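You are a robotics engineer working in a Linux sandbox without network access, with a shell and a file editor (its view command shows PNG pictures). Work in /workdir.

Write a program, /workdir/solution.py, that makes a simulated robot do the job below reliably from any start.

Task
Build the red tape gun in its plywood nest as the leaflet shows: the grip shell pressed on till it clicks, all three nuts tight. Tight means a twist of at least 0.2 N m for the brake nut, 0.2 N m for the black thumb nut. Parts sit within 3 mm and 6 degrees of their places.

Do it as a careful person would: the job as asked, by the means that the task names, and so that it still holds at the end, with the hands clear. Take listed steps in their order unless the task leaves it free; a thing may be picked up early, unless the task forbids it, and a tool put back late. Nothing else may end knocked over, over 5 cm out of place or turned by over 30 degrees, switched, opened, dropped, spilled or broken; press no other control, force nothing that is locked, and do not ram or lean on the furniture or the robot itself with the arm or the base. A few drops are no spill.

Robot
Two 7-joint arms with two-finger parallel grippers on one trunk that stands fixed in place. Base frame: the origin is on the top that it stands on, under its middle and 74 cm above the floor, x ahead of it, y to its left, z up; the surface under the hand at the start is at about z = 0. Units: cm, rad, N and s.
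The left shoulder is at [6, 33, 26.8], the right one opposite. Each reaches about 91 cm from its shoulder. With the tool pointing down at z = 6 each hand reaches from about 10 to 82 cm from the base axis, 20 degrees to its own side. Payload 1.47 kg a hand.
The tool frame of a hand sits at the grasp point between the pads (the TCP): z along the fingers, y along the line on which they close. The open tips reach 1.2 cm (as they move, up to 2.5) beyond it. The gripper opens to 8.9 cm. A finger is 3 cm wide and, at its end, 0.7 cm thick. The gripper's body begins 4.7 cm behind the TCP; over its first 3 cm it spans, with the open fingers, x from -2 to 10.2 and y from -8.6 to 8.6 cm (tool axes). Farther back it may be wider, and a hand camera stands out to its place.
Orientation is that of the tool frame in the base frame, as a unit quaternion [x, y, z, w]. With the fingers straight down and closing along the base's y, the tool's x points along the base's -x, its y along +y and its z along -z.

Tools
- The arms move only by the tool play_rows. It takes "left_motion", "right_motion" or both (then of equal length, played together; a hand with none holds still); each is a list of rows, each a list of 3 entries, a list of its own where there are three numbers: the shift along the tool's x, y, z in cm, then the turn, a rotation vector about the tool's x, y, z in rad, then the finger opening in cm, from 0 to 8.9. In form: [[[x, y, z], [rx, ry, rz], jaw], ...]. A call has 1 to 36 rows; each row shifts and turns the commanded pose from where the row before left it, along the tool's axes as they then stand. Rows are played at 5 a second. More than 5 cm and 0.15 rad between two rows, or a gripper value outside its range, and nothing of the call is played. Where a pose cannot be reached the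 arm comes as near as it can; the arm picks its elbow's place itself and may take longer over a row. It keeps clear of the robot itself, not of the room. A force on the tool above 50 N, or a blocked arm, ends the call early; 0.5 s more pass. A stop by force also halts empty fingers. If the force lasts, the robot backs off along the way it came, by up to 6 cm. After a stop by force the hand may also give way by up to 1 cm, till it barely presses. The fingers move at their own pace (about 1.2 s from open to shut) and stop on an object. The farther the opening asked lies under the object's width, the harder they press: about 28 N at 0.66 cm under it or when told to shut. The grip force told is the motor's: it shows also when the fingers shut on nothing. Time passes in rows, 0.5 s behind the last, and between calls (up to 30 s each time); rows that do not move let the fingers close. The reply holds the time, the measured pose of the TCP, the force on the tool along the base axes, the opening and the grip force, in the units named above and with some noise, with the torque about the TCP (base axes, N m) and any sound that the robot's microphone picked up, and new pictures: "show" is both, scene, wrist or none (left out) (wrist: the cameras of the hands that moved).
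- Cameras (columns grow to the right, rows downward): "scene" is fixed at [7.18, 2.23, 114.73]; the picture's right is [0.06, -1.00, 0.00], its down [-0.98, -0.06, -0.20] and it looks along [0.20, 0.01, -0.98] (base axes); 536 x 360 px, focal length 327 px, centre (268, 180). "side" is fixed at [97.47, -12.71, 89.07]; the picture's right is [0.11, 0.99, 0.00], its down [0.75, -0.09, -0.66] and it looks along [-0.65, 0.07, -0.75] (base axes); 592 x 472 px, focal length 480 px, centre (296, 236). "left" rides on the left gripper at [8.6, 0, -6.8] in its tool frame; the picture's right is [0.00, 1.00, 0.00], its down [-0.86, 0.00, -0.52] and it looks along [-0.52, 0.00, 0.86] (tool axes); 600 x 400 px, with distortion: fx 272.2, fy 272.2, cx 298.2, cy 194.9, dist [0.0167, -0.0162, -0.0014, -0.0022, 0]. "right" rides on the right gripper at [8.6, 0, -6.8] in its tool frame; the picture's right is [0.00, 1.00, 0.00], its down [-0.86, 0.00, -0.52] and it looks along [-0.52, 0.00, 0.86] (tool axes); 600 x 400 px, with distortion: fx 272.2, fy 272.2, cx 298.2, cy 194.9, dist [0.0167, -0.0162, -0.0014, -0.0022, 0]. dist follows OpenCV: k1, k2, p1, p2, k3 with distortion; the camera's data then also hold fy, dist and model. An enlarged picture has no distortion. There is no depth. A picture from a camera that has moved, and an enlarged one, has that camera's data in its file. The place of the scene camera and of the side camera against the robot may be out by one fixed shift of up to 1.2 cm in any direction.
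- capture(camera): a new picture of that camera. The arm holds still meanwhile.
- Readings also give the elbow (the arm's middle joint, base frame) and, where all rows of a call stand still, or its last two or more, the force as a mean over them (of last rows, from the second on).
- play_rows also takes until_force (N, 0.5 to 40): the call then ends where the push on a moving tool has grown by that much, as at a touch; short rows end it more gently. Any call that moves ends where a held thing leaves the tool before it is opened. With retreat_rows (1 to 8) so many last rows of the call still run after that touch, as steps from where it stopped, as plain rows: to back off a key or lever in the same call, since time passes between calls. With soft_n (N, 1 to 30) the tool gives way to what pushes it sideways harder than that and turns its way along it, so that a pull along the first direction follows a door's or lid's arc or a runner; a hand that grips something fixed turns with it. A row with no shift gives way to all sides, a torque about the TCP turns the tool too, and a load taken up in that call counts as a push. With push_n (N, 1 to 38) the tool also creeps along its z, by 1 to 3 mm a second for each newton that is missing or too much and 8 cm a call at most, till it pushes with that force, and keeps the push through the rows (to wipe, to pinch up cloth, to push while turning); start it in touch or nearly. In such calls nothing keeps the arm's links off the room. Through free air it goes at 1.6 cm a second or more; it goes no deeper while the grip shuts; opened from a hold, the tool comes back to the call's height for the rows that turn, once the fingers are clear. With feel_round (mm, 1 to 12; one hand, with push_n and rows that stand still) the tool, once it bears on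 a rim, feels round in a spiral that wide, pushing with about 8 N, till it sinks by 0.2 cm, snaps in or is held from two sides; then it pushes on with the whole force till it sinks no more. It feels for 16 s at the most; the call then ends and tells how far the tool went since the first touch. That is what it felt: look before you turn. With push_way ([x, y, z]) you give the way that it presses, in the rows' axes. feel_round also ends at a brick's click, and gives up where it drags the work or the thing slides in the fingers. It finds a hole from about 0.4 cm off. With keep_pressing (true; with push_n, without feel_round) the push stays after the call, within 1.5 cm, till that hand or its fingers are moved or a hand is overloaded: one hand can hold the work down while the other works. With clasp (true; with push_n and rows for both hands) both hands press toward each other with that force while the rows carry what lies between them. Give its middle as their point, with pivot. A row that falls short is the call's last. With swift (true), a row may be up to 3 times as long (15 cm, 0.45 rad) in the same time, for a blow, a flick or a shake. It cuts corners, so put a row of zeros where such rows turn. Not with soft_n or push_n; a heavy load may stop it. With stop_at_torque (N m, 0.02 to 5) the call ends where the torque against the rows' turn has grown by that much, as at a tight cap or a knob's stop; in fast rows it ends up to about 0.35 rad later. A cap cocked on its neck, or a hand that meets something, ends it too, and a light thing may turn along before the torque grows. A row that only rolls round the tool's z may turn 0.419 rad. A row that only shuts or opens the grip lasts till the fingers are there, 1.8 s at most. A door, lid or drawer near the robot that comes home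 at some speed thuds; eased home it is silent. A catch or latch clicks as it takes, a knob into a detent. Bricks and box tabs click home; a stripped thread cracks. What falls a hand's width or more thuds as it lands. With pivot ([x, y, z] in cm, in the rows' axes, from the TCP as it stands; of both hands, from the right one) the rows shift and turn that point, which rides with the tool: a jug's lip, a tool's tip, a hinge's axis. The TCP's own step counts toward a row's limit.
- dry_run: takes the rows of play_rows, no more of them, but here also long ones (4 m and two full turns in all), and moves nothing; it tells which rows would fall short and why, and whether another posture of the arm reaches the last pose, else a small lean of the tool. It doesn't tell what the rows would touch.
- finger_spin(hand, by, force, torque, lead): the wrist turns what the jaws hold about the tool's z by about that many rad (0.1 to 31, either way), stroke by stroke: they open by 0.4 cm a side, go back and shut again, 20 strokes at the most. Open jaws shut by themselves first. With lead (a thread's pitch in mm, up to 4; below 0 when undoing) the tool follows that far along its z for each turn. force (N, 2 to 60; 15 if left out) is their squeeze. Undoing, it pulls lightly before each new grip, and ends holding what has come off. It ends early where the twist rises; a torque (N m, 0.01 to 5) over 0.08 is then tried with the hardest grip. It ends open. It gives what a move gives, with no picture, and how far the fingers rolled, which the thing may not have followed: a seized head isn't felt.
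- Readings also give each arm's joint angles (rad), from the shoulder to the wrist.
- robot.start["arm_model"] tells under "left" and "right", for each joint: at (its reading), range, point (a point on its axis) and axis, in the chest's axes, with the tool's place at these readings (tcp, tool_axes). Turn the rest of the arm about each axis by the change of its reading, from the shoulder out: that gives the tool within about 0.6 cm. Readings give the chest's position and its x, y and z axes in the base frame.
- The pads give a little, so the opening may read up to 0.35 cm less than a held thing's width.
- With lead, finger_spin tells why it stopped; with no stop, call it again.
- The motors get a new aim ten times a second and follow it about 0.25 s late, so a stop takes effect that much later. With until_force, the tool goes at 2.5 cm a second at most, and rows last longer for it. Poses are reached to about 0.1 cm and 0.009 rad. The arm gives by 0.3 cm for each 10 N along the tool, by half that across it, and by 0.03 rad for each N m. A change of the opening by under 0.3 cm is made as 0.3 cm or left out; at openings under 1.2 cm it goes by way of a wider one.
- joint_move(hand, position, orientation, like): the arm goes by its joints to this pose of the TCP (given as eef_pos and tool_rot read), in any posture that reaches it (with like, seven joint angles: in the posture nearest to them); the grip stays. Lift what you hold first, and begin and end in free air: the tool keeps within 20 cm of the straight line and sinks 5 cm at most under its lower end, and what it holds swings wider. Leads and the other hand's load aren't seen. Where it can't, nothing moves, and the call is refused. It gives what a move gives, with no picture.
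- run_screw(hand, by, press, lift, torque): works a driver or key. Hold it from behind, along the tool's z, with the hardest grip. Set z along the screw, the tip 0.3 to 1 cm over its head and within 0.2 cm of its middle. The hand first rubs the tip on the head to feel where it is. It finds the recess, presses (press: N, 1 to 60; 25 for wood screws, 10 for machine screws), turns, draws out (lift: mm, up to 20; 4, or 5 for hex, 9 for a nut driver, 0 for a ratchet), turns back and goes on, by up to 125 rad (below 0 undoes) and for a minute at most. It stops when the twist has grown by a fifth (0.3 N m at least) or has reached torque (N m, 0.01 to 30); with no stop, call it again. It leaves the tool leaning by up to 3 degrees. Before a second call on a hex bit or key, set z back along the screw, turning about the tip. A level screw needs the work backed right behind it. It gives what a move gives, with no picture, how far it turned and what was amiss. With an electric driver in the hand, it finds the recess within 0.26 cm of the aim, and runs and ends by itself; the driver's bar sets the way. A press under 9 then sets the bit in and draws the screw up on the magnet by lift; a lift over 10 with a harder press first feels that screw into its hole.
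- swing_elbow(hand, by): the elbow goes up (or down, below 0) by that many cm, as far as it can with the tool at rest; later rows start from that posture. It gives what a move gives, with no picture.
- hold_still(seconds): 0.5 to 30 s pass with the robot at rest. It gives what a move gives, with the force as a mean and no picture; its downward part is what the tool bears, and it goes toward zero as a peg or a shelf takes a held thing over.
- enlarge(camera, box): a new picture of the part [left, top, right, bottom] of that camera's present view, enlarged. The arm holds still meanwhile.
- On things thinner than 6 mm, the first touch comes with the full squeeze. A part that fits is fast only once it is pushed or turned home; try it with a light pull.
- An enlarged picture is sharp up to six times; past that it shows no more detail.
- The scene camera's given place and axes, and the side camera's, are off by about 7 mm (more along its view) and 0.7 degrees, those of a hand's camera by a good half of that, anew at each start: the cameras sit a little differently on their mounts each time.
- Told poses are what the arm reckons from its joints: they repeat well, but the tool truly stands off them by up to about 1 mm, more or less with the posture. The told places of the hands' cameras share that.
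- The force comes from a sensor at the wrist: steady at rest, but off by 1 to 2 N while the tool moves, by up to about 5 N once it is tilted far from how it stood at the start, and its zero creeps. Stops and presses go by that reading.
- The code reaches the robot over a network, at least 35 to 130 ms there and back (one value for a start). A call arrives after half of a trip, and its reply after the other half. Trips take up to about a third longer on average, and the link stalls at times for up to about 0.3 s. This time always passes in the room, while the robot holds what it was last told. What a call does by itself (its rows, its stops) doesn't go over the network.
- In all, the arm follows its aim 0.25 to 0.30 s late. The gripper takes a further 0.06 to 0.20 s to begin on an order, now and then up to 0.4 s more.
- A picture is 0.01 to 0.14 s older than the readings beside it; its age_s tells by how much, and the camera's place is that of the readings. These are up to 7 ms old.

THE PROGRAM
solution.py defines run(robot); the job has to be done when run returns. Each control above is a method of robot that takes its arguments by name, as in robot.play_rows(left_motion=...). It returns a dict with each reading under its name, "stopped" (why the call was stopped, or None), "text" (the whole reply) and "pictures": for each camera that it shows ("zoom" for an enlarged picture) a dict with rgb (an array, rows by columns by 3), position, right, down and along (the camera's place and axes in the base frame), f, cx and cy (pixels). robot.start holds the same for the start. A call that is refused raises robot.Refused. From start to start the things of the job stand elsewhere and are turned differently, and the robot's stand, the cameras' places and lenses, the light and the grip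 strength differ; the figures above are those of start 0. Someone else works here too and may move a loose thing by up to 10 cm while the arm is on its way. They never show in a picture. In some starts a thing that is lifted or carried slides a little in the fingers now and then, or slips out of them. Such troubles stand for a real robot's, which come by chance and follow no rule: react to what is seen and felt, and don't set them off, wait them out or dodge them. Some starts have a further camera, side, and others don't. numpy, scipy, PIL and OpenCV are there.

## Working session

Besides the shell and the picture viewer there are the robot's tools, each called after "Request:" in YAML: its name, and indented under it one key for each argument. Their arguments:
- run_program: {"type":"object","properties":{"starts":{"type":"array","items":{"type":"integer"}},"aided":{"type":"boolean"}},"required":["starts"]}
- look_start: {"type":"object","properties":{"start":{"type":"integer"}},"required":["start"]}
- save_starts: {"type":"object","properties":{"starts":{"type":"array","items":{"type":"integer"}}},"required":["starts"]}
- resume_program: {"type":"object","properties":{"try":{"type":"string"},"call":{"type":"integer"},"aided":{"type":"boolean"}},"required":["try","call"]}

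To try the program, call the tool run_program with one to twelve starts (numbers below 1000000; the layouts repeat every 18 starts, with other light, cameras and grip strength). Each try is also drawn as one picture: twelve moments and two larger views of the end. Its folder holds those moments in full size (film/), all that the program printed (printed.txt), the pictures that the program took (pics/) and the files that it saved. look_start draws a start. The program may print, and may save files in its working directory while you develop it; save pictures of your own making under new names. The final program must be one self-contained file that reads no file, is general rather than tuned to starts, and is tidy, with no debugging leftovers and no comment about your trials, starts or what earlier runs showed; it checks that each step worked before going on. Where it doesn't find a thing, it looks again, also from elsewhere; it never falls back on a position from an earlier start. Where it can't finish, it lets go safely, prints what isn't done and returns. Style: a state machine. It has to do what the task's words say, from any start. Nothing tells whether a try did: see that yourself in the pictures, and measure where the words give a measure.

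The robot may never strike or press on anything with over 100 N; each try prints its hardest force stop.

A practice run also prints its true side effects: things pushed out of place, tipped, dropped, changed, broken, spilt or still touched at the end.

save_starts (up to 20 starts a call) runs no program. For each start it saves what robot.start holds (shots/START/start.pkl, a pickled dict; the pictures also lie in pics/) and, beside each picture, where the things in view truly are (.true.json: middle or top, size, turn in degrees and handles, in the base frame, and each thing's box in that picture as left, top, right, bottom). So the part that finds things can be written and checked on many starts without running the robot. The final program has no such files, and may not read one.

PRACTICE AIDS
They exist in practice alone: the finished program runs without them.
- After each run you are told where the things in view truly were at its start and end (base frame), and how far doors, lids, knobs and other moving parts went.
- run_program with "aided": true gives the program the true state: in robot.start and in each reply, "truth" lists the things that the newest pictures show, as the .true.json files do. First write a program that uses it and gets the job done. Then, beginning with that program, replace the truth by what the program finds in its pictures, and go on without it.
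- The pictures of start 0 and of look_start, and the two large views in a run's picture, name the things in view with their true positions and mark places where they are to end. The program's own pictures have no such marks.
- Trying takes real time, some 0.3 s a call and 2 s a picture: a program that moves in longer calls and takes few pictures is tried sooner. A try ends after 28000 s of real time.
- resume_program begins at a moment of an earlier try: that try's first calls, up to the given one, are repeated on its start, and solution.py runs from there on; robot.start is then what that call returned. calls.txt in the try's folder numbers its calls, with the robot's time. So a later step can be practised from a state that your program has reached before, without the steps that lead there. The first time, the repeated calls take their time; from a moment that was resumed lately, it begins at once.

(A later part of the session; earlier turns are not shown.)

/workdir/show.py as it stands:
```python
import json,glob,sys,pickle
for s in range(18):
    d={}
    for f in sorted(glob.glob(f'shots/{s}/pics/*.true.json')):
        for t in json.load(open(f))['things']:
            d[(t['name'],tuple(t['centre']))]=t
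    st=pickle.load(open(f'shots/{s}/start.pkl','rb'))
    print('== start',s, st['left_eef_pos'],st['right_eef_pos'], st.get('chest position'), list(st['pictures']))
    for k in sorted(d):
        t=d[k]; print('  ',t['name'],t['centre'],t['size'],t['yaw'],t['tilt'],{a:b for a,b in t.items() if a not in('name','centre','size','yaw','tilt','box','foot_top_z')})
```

View /workdir/pics/scenes0.png

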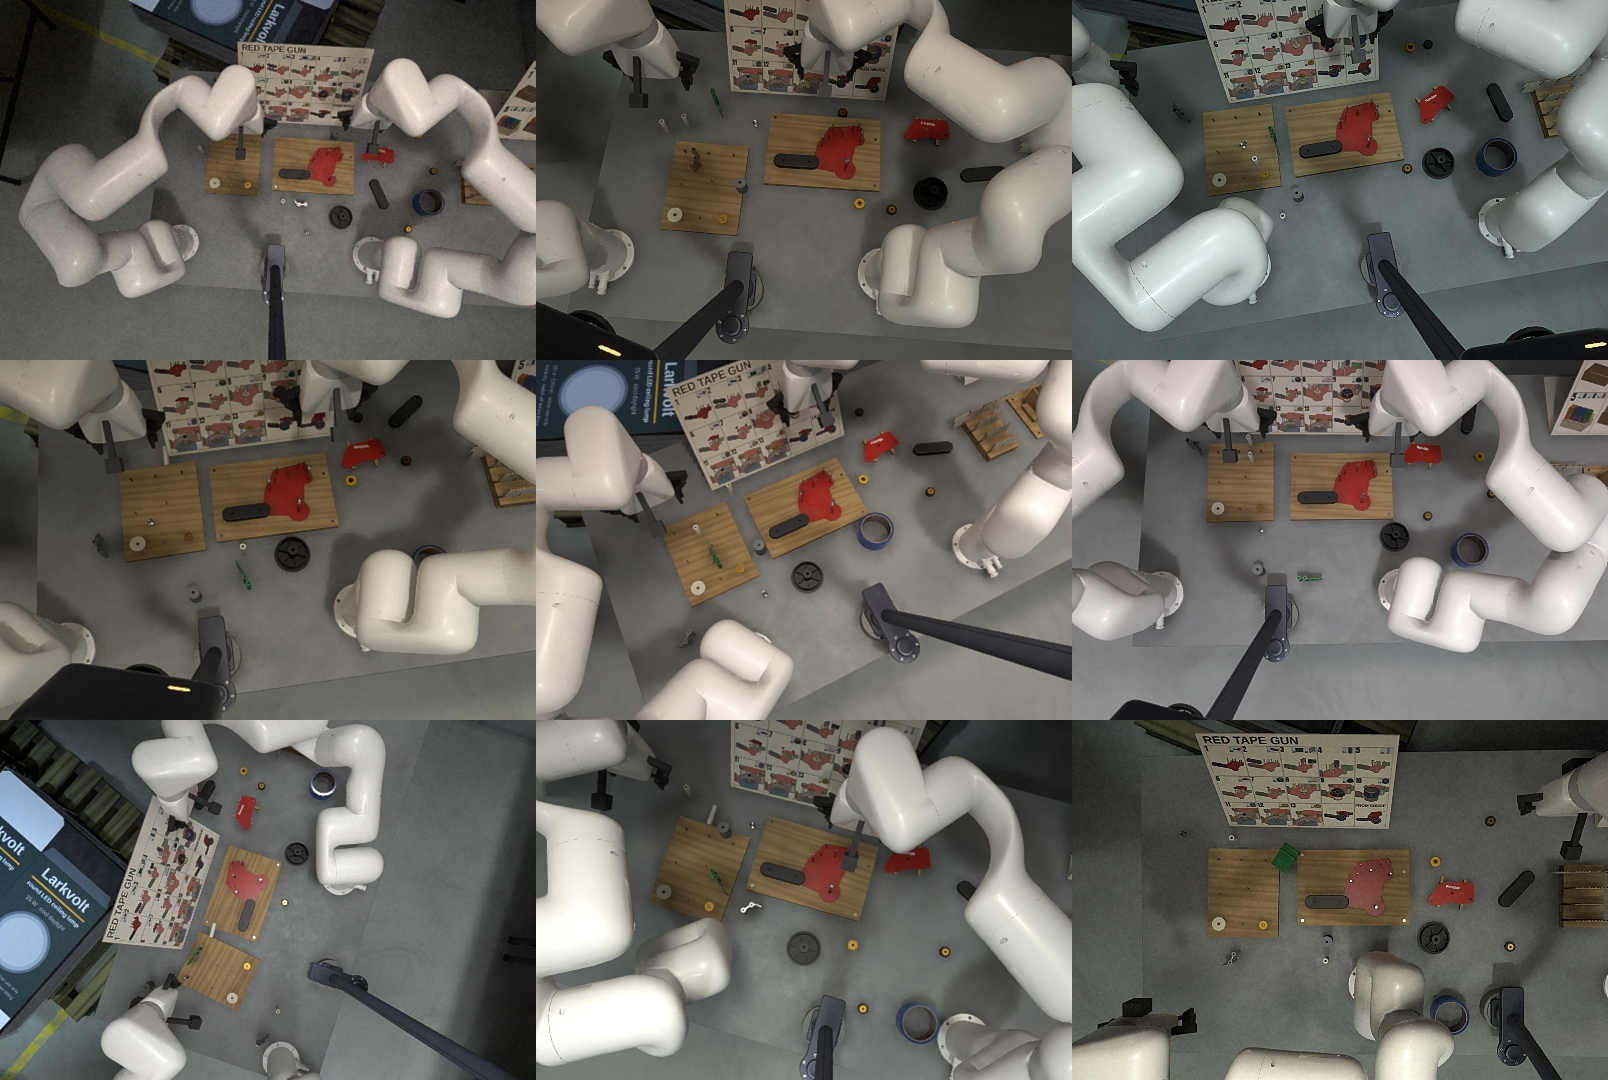

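View /workdir/pics/scenes1.png

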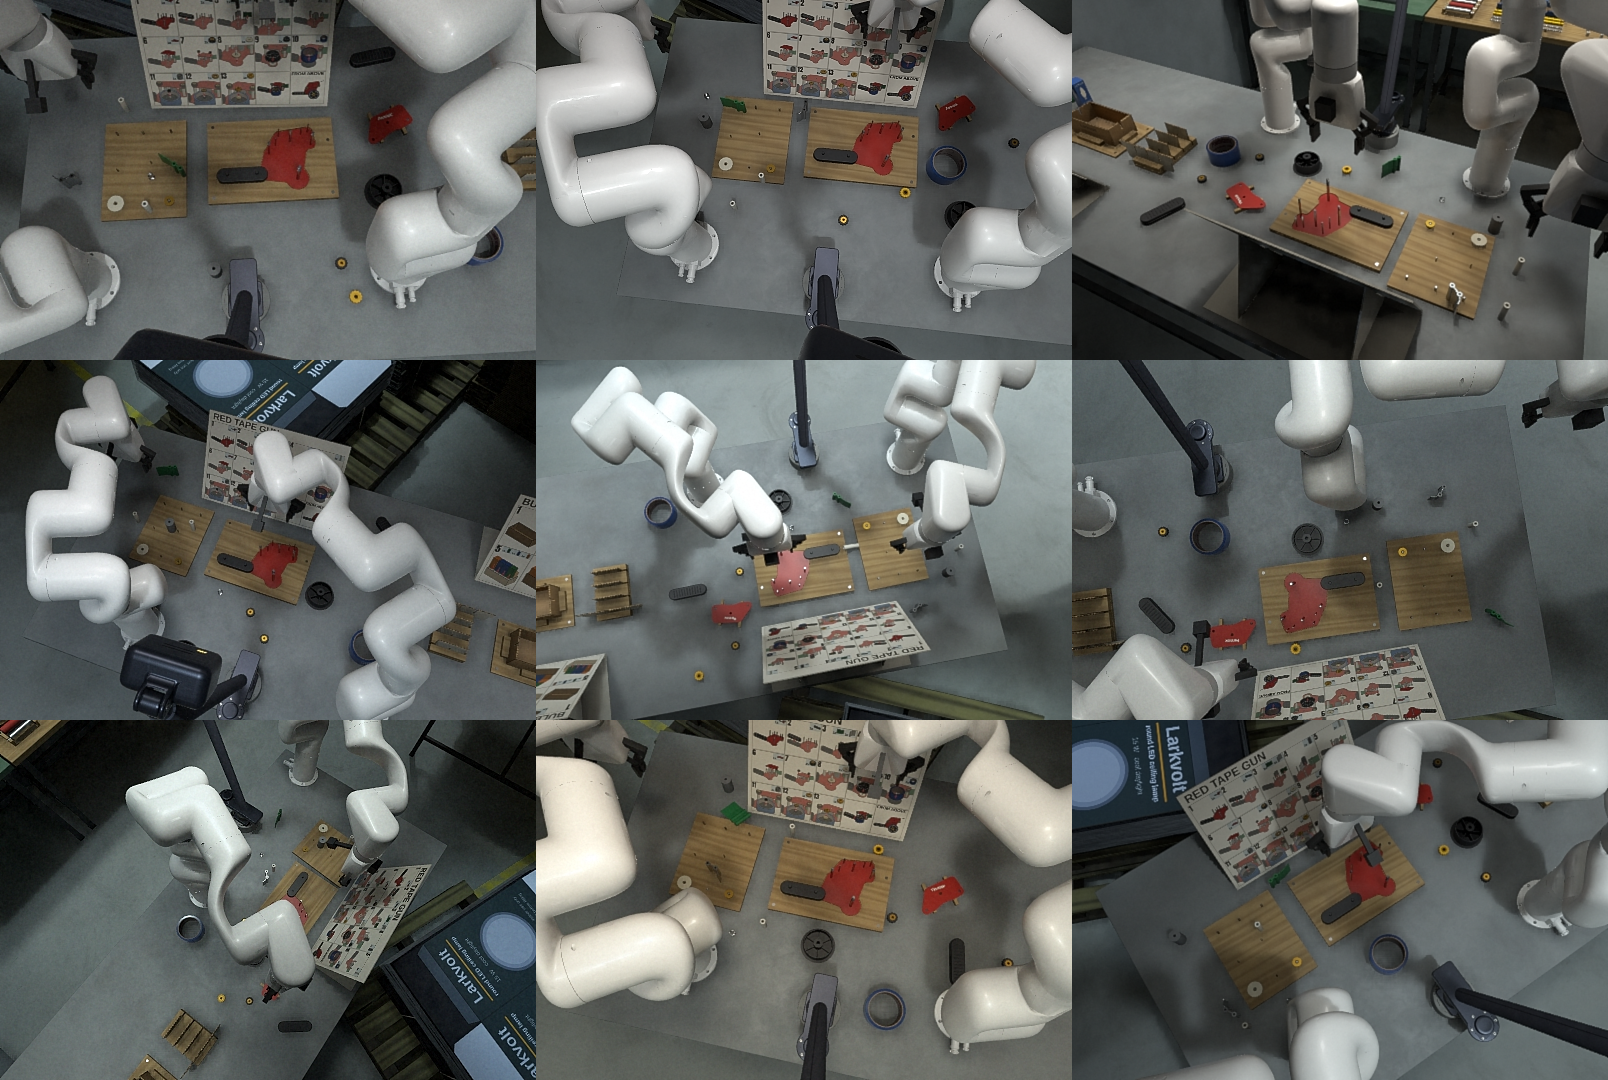

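```bash
cd /workdir; python3 show.py > all_truth.txt; sed -n '120,400p' all_truth.txt | sed 's/ {}//' | sed -E 's/\] \[[0-9., ]+\]/]/' | tr -d ' ' | tr '\n' ' ' | sed 's/==/\n==/g'
```

```text
==start7[37.44,48.32,31.3][0.02,0.0,26.78]['scene','right','left','side'] blackthumbnut[6.5,-7.9,0.8]160.00 blackthumbnut[25.1,-23.7,0.8]-106.00 bluetaperoll[7.1,-20.8,2.4]91.00 brakenut[20.4,-1.6,0.8]165.00 brakepad[20.1,46.5,2.0]-92.00 brakespring[42.9,31.0,0.6]-155.00 brasswasher[19.7,34.7,2.0]-92.00 gripshell[40.2,-28.4,0.9]62.00 rubberroller[38.9,36.6,3.5]-40.00 sideplate[44.8,-9.3,1.4]-77.00 spacersleeve[42.7,41.7,0.6]-92.090 spacersleeve[46.5,48.8,2.6]-75.00 tapeguide[21.7,24.3,2.5]-110.00 tapegunframe[36.5,14.1,5.0]-90.00 tapehub[16.4,9.7,2.0]-147.00 tapewiper[25.9,33.9,3.5]-153.00 
==start8[6.9,73.02,35.81][0.01,-0.02,26.8]['scene','right','left','side'] blackthumbnut[15.9,-2.6,0.8]-45.00 blackthumbnut[48.4,2.4,0.8]-17.00 bluetaperoll[-1.5,13.3,2.4]-139.00 brakenut[38.1,16.6,0.8]9.00 brakepad[22.0,73.3,2.0]-91.00 brakespring[46.0,83.2,0.6]10.00 brasswasher[21.7,61.5,2.0]-91.00 gripshell[30.9,-4.3,0.9]137.00 longdivider[35.0,-20.5,3.9]-90.00 rubberroller[17.6,44.7,2.5]161.00 sideplate[29.6,12.5,1.4]-98.00 spacersleeve[12.8,45.0,2.6]-39.00 spacersleeve[44.1,68.9,2.6]170.00 tapeguide[13.2,69.9,2.5]86.00 tapehub[18.1,16.9,2.0]17.00 tapewiper[39.3,55.6,1.7]141.078 
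==start9[38.27,30.74,28.52][49.78,-6.57,34.21][0.0,-0.01,26.79]['scene','right','left','side'] blackthumbnut[6.9,-20.6,0.8]160.00 blackthumbnut[20.6,-44.4,0.8]48.00 bluetaperoll[9.5,-50.0,2.4]147.00 brakenut[-0.3,-22.9,0.8]17.00 brakepad[22.5,28.0,2.0]-90.00 brakespring[28.6,20.4,1.6]-122.00 brasswasher[22.5,16.2,2.0]-90.00 gripshell[57.2,-33.5,0.9]-80.00 rubberroller[6.6,6.3,2.5]83.00 sideplate[38.8,-34.8,1.4]-73.00 spacersleeve[20.9,20.6,3.6]-14.00 spacersleeve[46.4,26.9,2.6]84.00 tapeguide[28.6,38.8,2.5]40.00 tapegunleaflet[55.0,-0.5,13.3]-92.00 tapehub[22.4,-31.9,2.0]-64.00 tapewiper[30.5,15.2,3.5]32.00 
==start10[45.58,45.09,26.89][53.42,-8.17,27.21][0.01,-0.01,26.81]['scene','right','left','side'] blackthumbnut[16.1,-3.6,0.8]-166.00 blackthumbnut[41.5,-47.0,0.8]-78.00 bluetaperoll[32.8,-28.7,2.4]126.00 brakenut[24.8,-18.8,0.8]-176.00 brakepad[27.5,28.0,2.0]-90.00 brakespring[47.0,36.6,0.6]-65.00 brasswasher[27.5,16.2,2.0]-90.00 gripshell[16.8,-52.0,0.9]-4.00 rubberroller[39.0,35.2,2.5]101.00 sideplate[48.6,-31.1,1.4]-61.00 spacersleeve[16.6,24.1,2.6]110.00 spacersleeve[24.2,17.9,3.6]-68.00 tapeguide[44.3,9.8,2.5]105.00 tapegunleaflet[58.9,0.0,13.3]-90.00 tapehub[20.1,-33.5,2.0]178.00 tapewiper[43.9,28.2,3.5]60.00 
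==start11[46.48,47.14,28.76][-0.01,-0.0,26.8]['scene','right','left','side'] blackthumbnut[24.1,-29.0,0.8]0.00 blackthumbnut[38.9,-38.3,0.8]15.00 bluetaperoll[27.6,-39.1,2.4]-74.00 brakenut[18.4,-3.5,0.8]4.00 brakepad[28.7,35.6,2.0]-90.00 brakespring[18.0,24.0,0.6]-23.00 brasswasher[28.7,23.8,2.0]-90.00 gripshell[52.8,-39.6,0.9]-25.00 rubberroller[22.4,38.3,2.5]-92.00 sideplate[39.9,-23.1,1.4]-122.00 spacersleeve[33.1,45.1,2.6]80.00 spacersleeve[45.7,44.1,2.6]108.00 tapeguide[48.0,34.1,3.5]-17.00 tapegunframe[36.5,4.1,5.0]-90.00 tapehub[20.9,-14.8,2.0]-102.00 tapewiper[13.5,7.8,2.5]-50.00 
==start12[40.49,45.53,30.06][-0.0,0.0,26.79]['scene','right','left','side'] blackthumbnut[14.0,-1.1,0.8]-125.00 blackthumbnut[20.0,5.3,0.8]180.00 bluetaperoll[20.8,-28.8,2.4]49.00 brakenut[51.1,-38.7,0.8]-26.00 brakepad[27.5,43.0,2.0]-90.00 brakespring[22.9,15.9,0.6]-105.00 brasswasher[27.5,31.2,2.0]-90.00 gripshell[58.6,-26.6,0.9]48.00 rubberroller[37.2,37.7,3.5]117.00 sideplate[45.9,-17.8,1.4]-115.00 spacersleeve[36.7,49.3,2.6]-40.00 spacersleeve[39.4,31.3,3.6]151.00 tapeguide[21.7,35.4,2.5]2.00 tapegunframe[36.5,9.1,5.0]-90.00 tapehub[31.7,-12.2,2.0]-53.00 tapewiper[55.8,47.3,2.5]92.00 
==start13[40.84,21.77,31.28][36.25,-14.79,33.59][-0.0,-0.0,26.81]['scene','right','left','side'] blackthumbnut[34.3,-26.4,0.8]69.00 blackthumbnut[56.3,-30.9,0.8]123.00 bluetaperoll[11.7,-48.0,2.4]169.00 brakenut[63.0,-42.7,0.8]163.00 brakepad[26.7,27.1,2.0]-88.00 brakespring[23.2,-8.0,0.6]108.00 brasswasher[27.0,15.3,2.0]-88.00 gripshell[37.8,-43.0,0.9]-88.00 pegboard[35.1,21.3,1.2]-88.00 rubberroller[45.9,37.0,2.5]0.00 sideplate[46.3,-30.7,1.4]-105.00 spacersleeve[32.6,9.1,1.5]-168.069 spacersleeve[39.1,42.0,2.6]83.00 tapeguide[55.2,25.3,2.5]52.00 tapehub[14.0,-10.5,2.0]22.00 tapewiper[17.7,9.0,2.5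]27.00 
==start14[6.89,73.07,35.46][0.01,0.0,26.81]['scene','right','left','side'] blackthumbnut[13.4,-15.0,0.8]-61.00 blackthumbnut[44.1,-12.6,0.8]-122.00 bluetaperoll[16.7,-2.5,2.4]32.00 brakenut[48.3,15.4,0.8]-6.00 brakepad[27.5,58.0,2.0]-90.00 brakespring[17.5,32.9,0.6]28.00 brasswasher[27.5,46.2,2.0]-90.00 gripshell[34.8,-19.1,0.9]36.00 platerest[42.4,-0.3,0.6]-97.00 rubberroller[14.3,41.6,2.5]-66.00 sideplate[42.1,-0.2,1.4]-97.00 spacersleeve[23.1,65.1,2.6]0.00 spacersleeve[34.9,38.8,2.6]-128.00 tapeguide[13.5,57.2,2.5]-107.00 tapehub[20.6,22.2,2.0]-39.00 tapewiper[47.7,67.9,2.5]26.00 
==start15[46.13,-3.54,22.76][46.88,-42.03,33.15]['scene','right','left','side'] blackthumbnut[25.0,-33.4,0.8]-126.00 blackthumbnut[43.3,-54.7,0.8]18.00 bluetaperoll[11.2,-47.4,2.4]95.00 brakenut[34.9,-59.7,0.8]-77.00 brakepad[27.5,15.4,2.0]-93.00 brakespring[14.0,-8.1,0.6]163.00 brasswasher[26.8,3.6,2.0]-93.00 gripshell[60.7,-52.2,0.9]38.00 rubberroller[30.6,9.0,3.5]176.00 sideplate[46.4,-44.5,1.4]-87.00 spacersleeve[21.6,-10.5,2.6]-98.00 spacersleeve[39.1,16.6,3.6]-118.00 tapeguide[21.2,-15.6,2.5]-119.00 tapegunleaflet[59.8,-10.4,13.3]-88.00 tapehub[35.0,-41.2,2.0]-105.00 tapewiper[10.4,7.8,2.5]-95.00 
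==start16[36.19,48.19,33.81][49.46,-1.75,25.48][-0.0,0.01,26.79]['scene','right','left','side'] blackthumbnut[20.1,-42.5,0.8]29.00 blackthumbnut[25.6,-13.4,0.8]117.00 bluetaperoll[3.1,-14.7,2.4]-147.00 brakenut[42.8,-7.1,0.8]50.00 brakepad[23.6,39.6,2.0]-93.00 brakespring[13.7,24.7,0.6]77.00 brasswasher[23.0,27.8,2.0]-93.00 gripshell[18.0,-30.6,0.9]-172.00 rubberroller[52.7,35.9,2.5]-124.00 sideplate[33.9,-24.4,1.4]-59.00 spacersleeve[17.3,17.4,2.6]-154.00 spacersleeve[43.0,15.8,2.6]-81.00 tapeguide[27.5,32.7,3.5]-178.00 tapegunleaflet[56.4,8.0,13.3]-90.00 tapehub[15.1,3.3,2.0]-113.00 tapewiper[45.3,31.9,0.9]63.0102 
==start17[19.4,70.65,34.9][0.01,-0.01,26.8]['scene','right','left','side'] blackthumbnut[19.3,-25.5,0.8]-42.00 blackthumbnut[52.6,-35.0,0.8]159.00 bluetaperoll[16.7,7.0,2.4]111.00 brakenut[31.2,-21.0,0.8]-90.00 brakepad[27.5,38.0,2.0]-90.00 brakespring[20.8,32.7,0.6]168.00 brasswasher[27.5,26.2,2.0]-90.00 gripshell[33.7,-40.8,0.9]-156.00 rubberroller[48.6,47.3,2.5]-89.00 sideplate[48.5,-22.9,1.4]-126.00 spacersleeve[21.3,43.8,2.6]26.00 spacersleeve[39.6,29.3,3.6]74.00 tapeguide[26.6,44.9,2.5]-40.00 tapegunframe[36.5,4.1,5.0]-90.00 tapehub[31.9,-29.2,2.0]-12.00 tapewiper[48.2,18.1,2.5]-99.00 
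```

```bash
cd /workdir; cat > solution.py <<'E'
import numpy as np, cv2
from scipy.spatial.transform import Rotation as Ro
def run(robot):
    def save(r,name,key='zoom'):
        p=r['pictures'][key]
        cv2.imwrite(name+'.png',p['rgb'][:,:,::-1]); print(name,{k:(v if k!='rgb' else v.shape) for k,v in p.items()})
    # look at the leaflet with the right camera
    R=Ro.from_quat([0,1,0,0])*Ro.from_rotvec([0,-0.45,0])
    for sgn in (1,):
        print(R.as_matrix())
    R=Ro.from_rotvec([0,-0.45,0])*Ro.from_quat([0,1,0,0])
    print(R.as_matrix())
    r=robot.joint_move(hand='left',position=[35,35,32],orientation=[0,1,0,0]); print(r['text'])
    r=robot.joint_move(hand='right',position=[42,-8,32],orientation=list(R.as_quat())); print(r['text'])
    r=robot.capture(camera='right'); save(r,'full','right'); print(r['text'])
    r=robot.enlarge(camera='right',box=[150,0,450,200]); save(r,'z0'); print(r['text'])
    r=robot.enlarge(camera='scene',box=[230,40,380,130]); save(r,'z1')
E
```

```text
(no output)
```

Request:
run_program:
  starts: [0]
  aided: true

```text
start 0: the program ran to its end; ended at 4 s after 5 calls; force stops 0; side effects: none; picture: runs/002_start0/film.png
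truly, at the start (base frame, cm): brake pad middle [27.5, 23.0, 2.0], turned -90.0 degrees; tape hub middle [18.5, -22.3, 2.0], turned 118.0 degrees; blue tape roll middle [25.2, -52.4, 2.4], turned -86.0 degrees; brake spring middle [12.7, -10.4, 0.6], turned 148.0 degrees; brass washer middle [27.5, 11.2, 2.0], turned -90.0 degrees; tape guide middle [22.2, -7.6, 2.5], turned 26.0 degrees; tape wiper middle [63.6, 25.7, 2.5], turned 176.0 degrees; rubber roller middle [47.8, -19.3, 2.5], turned -171.0 degrees; spacer sleeve middle [39.5, 29.0, 2.6], turned 145.0 degrees; spacer sleeve middle [22.2, -1.5, 2.6], turned -153.0 degrees; side plate middle [42.0, -35.4, 1.4], turned -105.0 degrees; brake nut middle [51.0, -50.6, 0.8], turned -79.0 degrees; black thumb nut middle [37.2, -55.4, 0.8], turned -158.0 degrees; black thumb nut middle [15.7, -45.7, 0.8], turned -65.0 degrees; grip shell middle [27.6, -35.7, 0.9], turned -155.0 degrees; peg board middle [35.8, 17.0, 1.2], turned -90.0 degrees
truly, at the end (base frame, cm): brake pad middle [27.5, 23.0, 2.0], turned -90.0 degrees; tape hub middle [18.5, -22.3, 2.0], turned 118.0 degrees; blue tape roll middle [25.2, -52.4, 2.4], turned -86.0 degrees; brake spring middle [12.7, -10.4, 0.6], turned 148.0 degrees; brass washer middle [27.5, 11.2, 2.0], turned -90.0 degrees; tape guide middle [22.2, -7.6, 2.5], turned 26.0 degrees; tape wiper middle [63.6, 25.7, 2.5], turned 176.0 degrees; rubber roller middle [47.8, -19.3, 2.5], turned -171.0 degrees; spacer sleeve middle [39.5, 29.0, 2.6], turned 145.0 degrees; spacer sleeve middle [22.2, -1.5, 2.6], turned -153.0 degrees; side plate middle [42.0, -35.4, 1.4], turned -105.0 degrees; brake nut middle [51.0, -50.6, 0.8], turned -79.0 degrees; black thumb nut middle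 [37.2, -55.4, 0.8], turned -158.0 degrees; black thumb nut middle [15.7, -45.7, 0.8], turned -65.0 degrees; grip shell middle [27.6, -35.7, 0.9], turned -155.0 degrees; tape gun leaflet middle [62.2, -5.0, 13.3], turned -90.0 degrees
  0.        ]
 [-0.43496553  0.         -0.9004471 ]]
[[-0.9004471   0.          0.43496553]
 [ 0.          1.          0.        ]
 [-0.43496553  0.         -0.9004471 ]]
t: 2.1
left_eef_pos: [35.08, 34.92, 32.0]
left_tool_rot: [0.002, 1.0, -0.001, 0.003]
left_force: [0.1, 0.1, 0.1]
left_torque: [-0.01, 0.03, 0.0]
left_gripper_width: 8.88
left_grip_force: 0.0
left_joint angles: [0.806, -0.829, -0.572, 2.323, -0.412, 1.557, -2.745]
left_elbow: [-4.81, 48.4, 49.9]
right_eef_pos: [40.97, -21.52, 30.65]
right_tool_rot: [0.001, 1.0, 0.0, 0.001]
right_force: [-0.1, -0.1, 0.2]
right_torque: [0.01, -0.01, 0.0]
right_gripper_width: 8.88
right_grip_force: 0.0
right_joint angles: [1.375, -0.611, -0.808, 2.166, -0.433, 1.438, -2.414]
right_elbow: [6.98, -47.31, 52.91]
chest position: [0.0, 0.01, 26.8]
chest axes: [[1.0, 0.0, 0.0], [0.0, 1.0, 0.0], [0.0, 0.0, 1.0]]
t: 3.4
left_eef_pos: [35.07, 34.93, 32.01]
left_tool_rot: [0.001, 1.0, -0.001, 0.003]
left_force: [0.2, 0.2, 0.1]
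left_torque: [-0.03, 0.04, 0.0]
left_gripper_width: 8.88
left_grip_force: 0.1
left_joint angles: [0.806, -0.829, -0.572, 2.323, -0.412, 1.557, -2.744]
left_elbow: [-4.89, 48.4, 49.82]
right_eef_pos: [41.98, -7.95, 32.0]
right_tool_rot: [0.002, 0.975, -0.002, 0.221]
right_force: [0.0, 0.6, -0.9]
right_torque: [-0.07, -0.06, -0.03]
right_gripper_width: 8.88
right_grip_force: 0.1
right_joint angles: [1.314, -0.449, -0.48, 2.267, -0.625, 1.052, -2.035]
right_elbow: [6.21, -41.81, 55.2]
chest position: [0.0, 0.01, 26.8]
chest axes: [[1.0, 0.0, 0.0], [0.0, 1.0, 0.0], [0.0, 0.0, 1.0]]
full {'position': array([31.33, -7.92, 34.44]), 'right': array([ 0.0045,  1.    , -0.0032]), 'down': array([5.504e-01, 2.000e-04, 8.349e-01]), 'along': array([ 0.8349, -0.0055, -0.5504]), 'f': 272.2, 'cx': 298.2, 'cy': 194.9, 'fy': 272.2, 'dist': array([ 0.0167, -0.0162, -0.0014, -0.0022,  0.    ]), 'model': 'radial', 'age_s': 0.025, 'rgb': (400, 600, 3)}
taken
z0 {'position': array([31.32, -7.92, 34.43]), 'right': array([ 0.004 ,  1.    , -0.0024]), 'down': array([ 5.503e-01, -2.000e-04,  8.349e-01]), 'along': array([ 0.8349, -0.0047, -0.5503]), 'f': 540.2, 'cx': 295.1, 'cy': 385.3, 'age_s': 0.048, 'rgb': (396, 600, 3)}
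1.98 times; it has an f, cx and cy of its own
z1 {'position': array([  7.18,   2.23, 114.73]), 'right': array([ 0.0572, -0.9984,  0.    ]), 'down': array([-0.9781, -0.0561, -0.2006]), 'along': array([ 0.2003,  0.0115, -0.9797]), 'f': 1169.6, 'cx': 135.8, 'cy': 519.5, 'age_s': 0.068, 'rgb': (360, 536, 3)}
```

```bash
cd /workdir; ls -R runs/002_start0; cat runs/002_start0/calls.txt
```

```text
runs/002_start0:
calls.txt
film
film.png
full.png
pics
printed.txt
solution.py
z0.png
z1.png

runs/002_start0/film:
00_0s.png
01_0s.png
02_0s.png
03_0s.png
04_0s.png
05_0s.png
06_4s.png
07_4s.png
08_4s.png
09_4s.png
10_4s.png
11_4s.png

runs/002_start0/pics:
000_left.json
000_left.png
000_right.json
000_right.png
000_scene.json
000_scene.png
000_side.json
000_side.png
003_right.json
003_right.png
004_zoom.json
004_zoom.png
005_zoom.json
005_zoom.png
1 2.1 s joint_move
2 3.4 s joint_move
3 3.5 s capture
4 3.5 s enlarge
5 3.6 s enlarge
```

View /workdir/runs/002_start0/full.png

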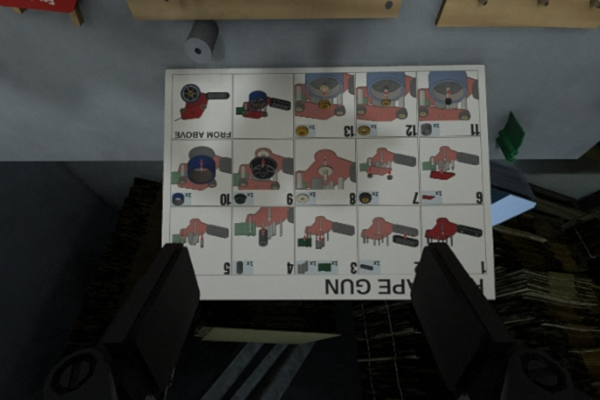

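```bash
cd /workdir; cat > solution.py <<'E'
import numpy as np, cv2
from scipy.spatial.transform import Rotation as Ro
def run(robot):
    def save(r,name,key='zoom'):
        p=r['pictures'][key]
        cv2.imwrite(name+'.png',p['rgb'][::-1,::-1,::-1])
    R=Ro.from_rotvec([0,-0.65,0])*Ro.from_quat([0,1,0,0])
    r=robot.joint_move(hand='left',position=[35,35,32],orientation=[0,1,0,0])
    r=robot.joint_move(hand='right',position=[46,-5,36],orientation=list(R.as_quat()))
    r=robot.capture(camera='right'); save(r,'full','right')
    p=r['pictures']['right']
    p0=dict(position=np.array([31.33, -7.92, 34.44]),right=np.array([ 0.0045,  1.    , -0.0032]),down=np.array([5.504e-01, 2.000e-04, 8.349e-01]),along=np.array([ 0.8349, -0.0055, -0.5504]))
    # leaflet plane
    a=np.array([52.6,0,0.]); b=np.array([71.8,0,26.5]); n=np.cross(b-a,[0,1,0]); n/=np.linalg.norm(n)
    for row,v in enumerate((240,172,106)):
        for col,u in enumerate((452,388,325,264,202)):
            d=p0['along']+p0['right']*(u-298.2)/272.2+p0['down']*(v-194.9)/272.2
            X=p0['position']+d*((a-p0['position'])@n)/(d@n)
            q=X-p['position']; uu=298.2+272.2*(q@p['right'])/(q@p['along']); vv=194.9+272.2*(q@p['down'])/(q@p['along'])
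            r=robot.enlarge(camera='right',box=[int(uu-60),int(vv-40),int(uu+60),int(vv+40)]); save(r,f'p{row*5+col+1}')
E
```

```text
(no output)
```

Request:
run_program:
  starts: [0]
  aided: true

```text
start 0: the program crashed; ended at 5 s after 14 calls; force stops 0; side effects: none; picture: runs/003_start0/film.png
truly, at the start (base frame, cm): brake pad middle [27.5, 23.0, 2.0], turned -90.0 degrees; tape hub middle [18.5, -22.3, 2.0], turned 118.0 degrees; blue tape roll middle [25.2, -52.4, 2.4], turned -86.0 degrees; brake spring middle [12.7, -10.4, 0.6], turned 148.0 degrees; brass washer middle [27.5, 11.2, 2.0], turned -90.0 degrees; tape guide middle [22.2, -7.6, 2.5], turned 26.0 degrees; tape wiper middle [63.6, 25.7, 2.5], turned 176.0 degrees; rubber roller middle [47.8, -19.3, 2.5], turned -171.0 degrees; spacer sleeve middle [39.5, 29.0, 2.6], turned 145.0 degrees; spacer sleeve middle [22.2, -1.5, 2.6], turned -153.0 degrees; side plate middle [42.0, -35.4, 1.4], turned -105.0 degrees; brake nut middle [51.0, -50.6, 0.8], turned -79.0 degrees; black thumb nut middle [37.2, -55.4, 0.8], turned -158.0 degrees; black thumb nut middle [15.7, -45.7, 0.8], turned -65.0 degrees; grip shell middle [27.6, -35.7, 0.9], turned -155.0 degrees; peg board middle [35.8, 17.0, 1.2], turned -90.0 degrees
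truly, at the end (base frame, cm): brake pad middle [27.5, 23.0, 2.0], turned -90.0 degrees; tape hub middle [18.5, -22.3, 2.0], turned 118.0 degrees; blue tape roll middle [25.2, -52.4, 2.4], turned -86.0 degrees; brake spring middle [12.7, -10.4, 0.6], turned 148.0 degrees; brass washer middle [27.5, 11.2, 2.0], turned -90.0 degrees; tape guide middle [22.2, -7.6, 2.5], turned 26.0 degrees; tape wiper middle [63.6, 25.7, 2.5], turned 176.0 degrees; rubber roller middle [47.8, -19.3, 2.5], turned -171.0 degrees; spacer sleeve middle [39.5, 29.0, 2.6], turned 145.0 degrees; spacer sleeve middle [22.2, -1.5, 2.6], turned -153.0 degrees; side plate middle [42.0, -35.4, 1.4], turned -105.0 degrees; brake nut middle [51.0, -50.6, 0.8], turned -79.0 degrees; black thumb nut middle [37.2, -55.4, 0.8], turned -158.0 degrees; black thumb nut middle [15.7, -45.7, 0.8], turned -65.0 degrees; grip shell middle [27.6, -35.7, 0.9], turned -155.0 degrees; tape gun leaflet middle [62.2, -5.0, 13.3], turned -90.0 degrees
Traceback (most recent call last):
  File "solution.py", line 20, in run
    r=robot.enlarge(camera='right',box=[int(uu-60),int(vv-40),int(uu+60),int(vv+40)]); save(r,f'p{row*5+col+1}')
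Refused: -42 is not a number from 0 to 400
```

```bash
cd /workdir; sed -i 's/-0.65,0\])/-0.5,0])/; s/position=\[46,-5,36\]/position=[46,-5,30]/' solution.py; sed -i 's/r=robot.enlarge(camera=.right.,box=\[int(uu-60),int(vv-40),int(uu+60),int(vv+40)\])/vv=max(vv,40); r=robot.enlarge(camera="right",box=[int(uu-60),int(vv-40),int(uu+60),int(vv+40)])/' solution.py; cd runs/003_start0; python3 -c "
import cv2,numpy as np
ims=[cv2.imread(f'p{i}.png') for i in range(1,11)]
cv2.imwrite('../../pics/l1.png',np.vstack([np.hstack(ims[0:3]),np.hstack(ims[3:6]),np.hstack(ims[6:9])]))
"
```

```text
(no output)
```

View /workdir/pics/l1.png

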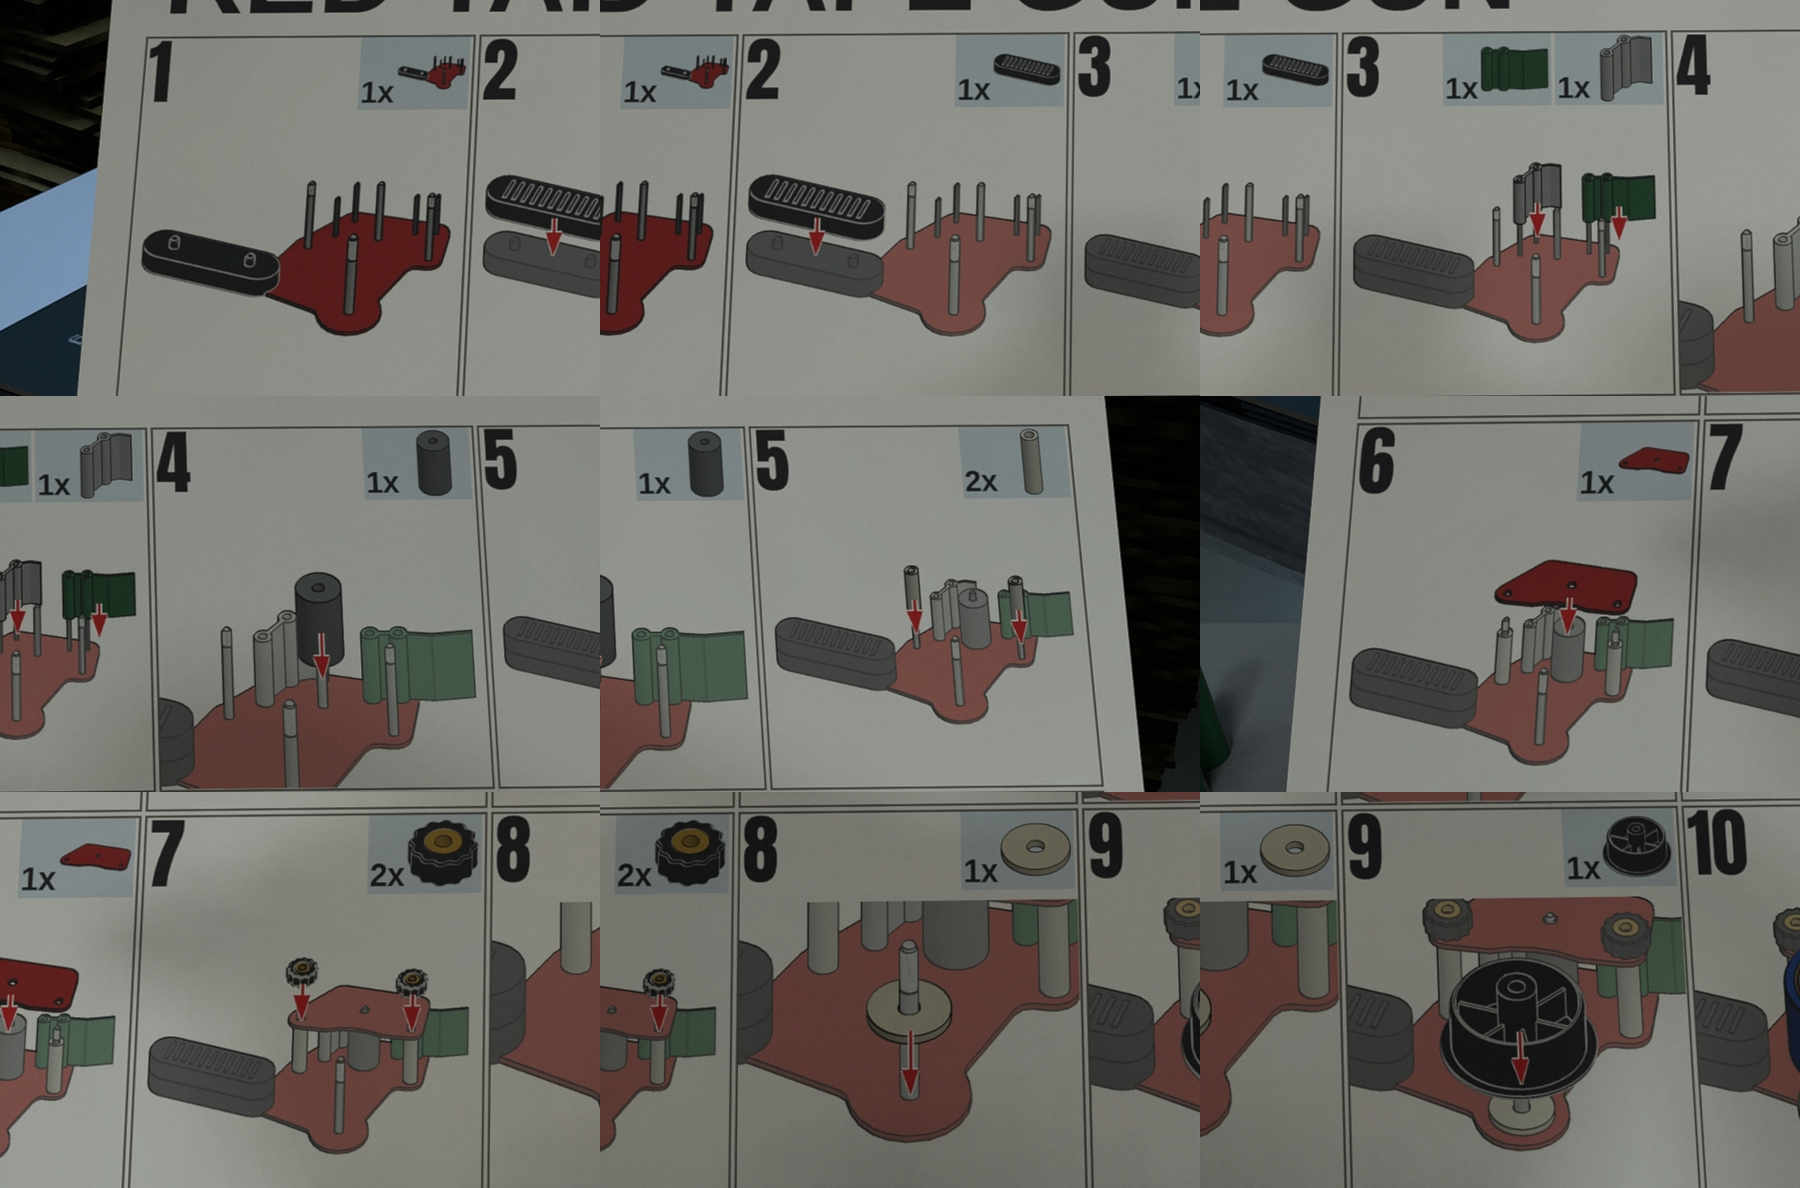

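Request:
run_program:
  starts: [0]

```text
start 0: the program ran to its end; ended at 5 s after 18 calls; force stops 0; side effects: none; picture: runs/004_start0/film.png
truly, at the start (base frame, cm): brake pad middle [27.5, 23.0, 2.0], turned -90.0 degrees; tape hub middle [18.5, -22.3, 2.0], turned 118.0 degrees; blue tape roll middle [25.2, -52.4, 2.4], turned -86.0 degrees; brake spring middle [12.7, -10.4, 0.6], turned 148.0 degrees; brass washer middle [27.5, 11.2, 2.0], turned -90.0 degrees; tape guide middle [22.2, -7.6, 2.5], turned 26.0 degrees; tape wiper middle [63.6, 25.7, 2.5], turned 176.0 degrees; rubber roller middle [47.8, -19.3, 2.5], turned -171.0 degrees; spacer sleeve middle [39.5, 29.0, 2.6], turned 145.0 degrees; spacer sleeve middle [22.2, -1.5, 2.6], turned -153.0 degrees; side plate middle [42.0, -35.4, 1.4], turned -105.0 degrees; brake nut middle [51.0, -50.6, 0.8], turned -79.0 degrees; black thumb nut middle [37.2, -55.4, 0.8], turned -158.0 degrees; black thumb nut middle [15.7, -45.7, 0.8], turned -65.0 degrees; grip shell middle [27.6, -35.7, 0.9], turned -155.0 degrees; peg board middle [35.8, 17.0, 1.2], turned -90.0 degrees
truly, at the end (base frame, cm): brake pad middle [27.5, 23.0, 2.0], turned -90.0 degrees; tape hub middle [18.5, -22.3, 2.0], turned 118.0 degrees; blue tape roll middle [25.2, -52.4, 2.4], turned -86.0 degrees; brake spring middle [12.7, -10.4, 0.6], turned 148.0 degrees; brass washer middle [27.5, 11.2, 2.0], turned -90.0 degrees; tape guide middle [22.2, -7.6, 2.5], turned 26.0 degrees; tape wiper middle [63.6, 25.7, 2.5], turned 176.0 degrees; rubber roller middle [47.8, -19.3, 2.5], turned -171.0 degrees; spacer sleeve middle [39.5, 29.0, 2.6], turned 145.0 degrees; spacer sleeve middle [22.2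, -1.5, 2.6], turned -153.0 degrees; side plate middle [42.0, -35.4, 1.4], turned -105.0 degrees; brake nut middle [51.0, -50.6, 0.8], turned -79.0 degrees; black thumb nut middle [37.2, -55.4, 0.8], turned -158.0 degrees; black thumb nut middle [15.7, -45.7, 0.8], turned -65.0 degrees; grip shell middle [27.6, -35.7, 0.9], turned -155.0 degrees; tape gun leaflet middle [62.2, -5.0, 13.3], turned -90.0 degrees
```

```bash
cd /workdir; cd runs/004_start0; python3 -c "
import cv2,numpy as np
ims=[cv2.imread(f'p{i}.png') for i in range(10,16)]
a=np.vstack([np.hstack(ims[0:3]),np.hstack(ims[3:6])])
cv2.imwrite('../../pics/l2.png',np.clip(a*1.5,0,255).astype(np.uint8))
"
```

```text
(no output)
```

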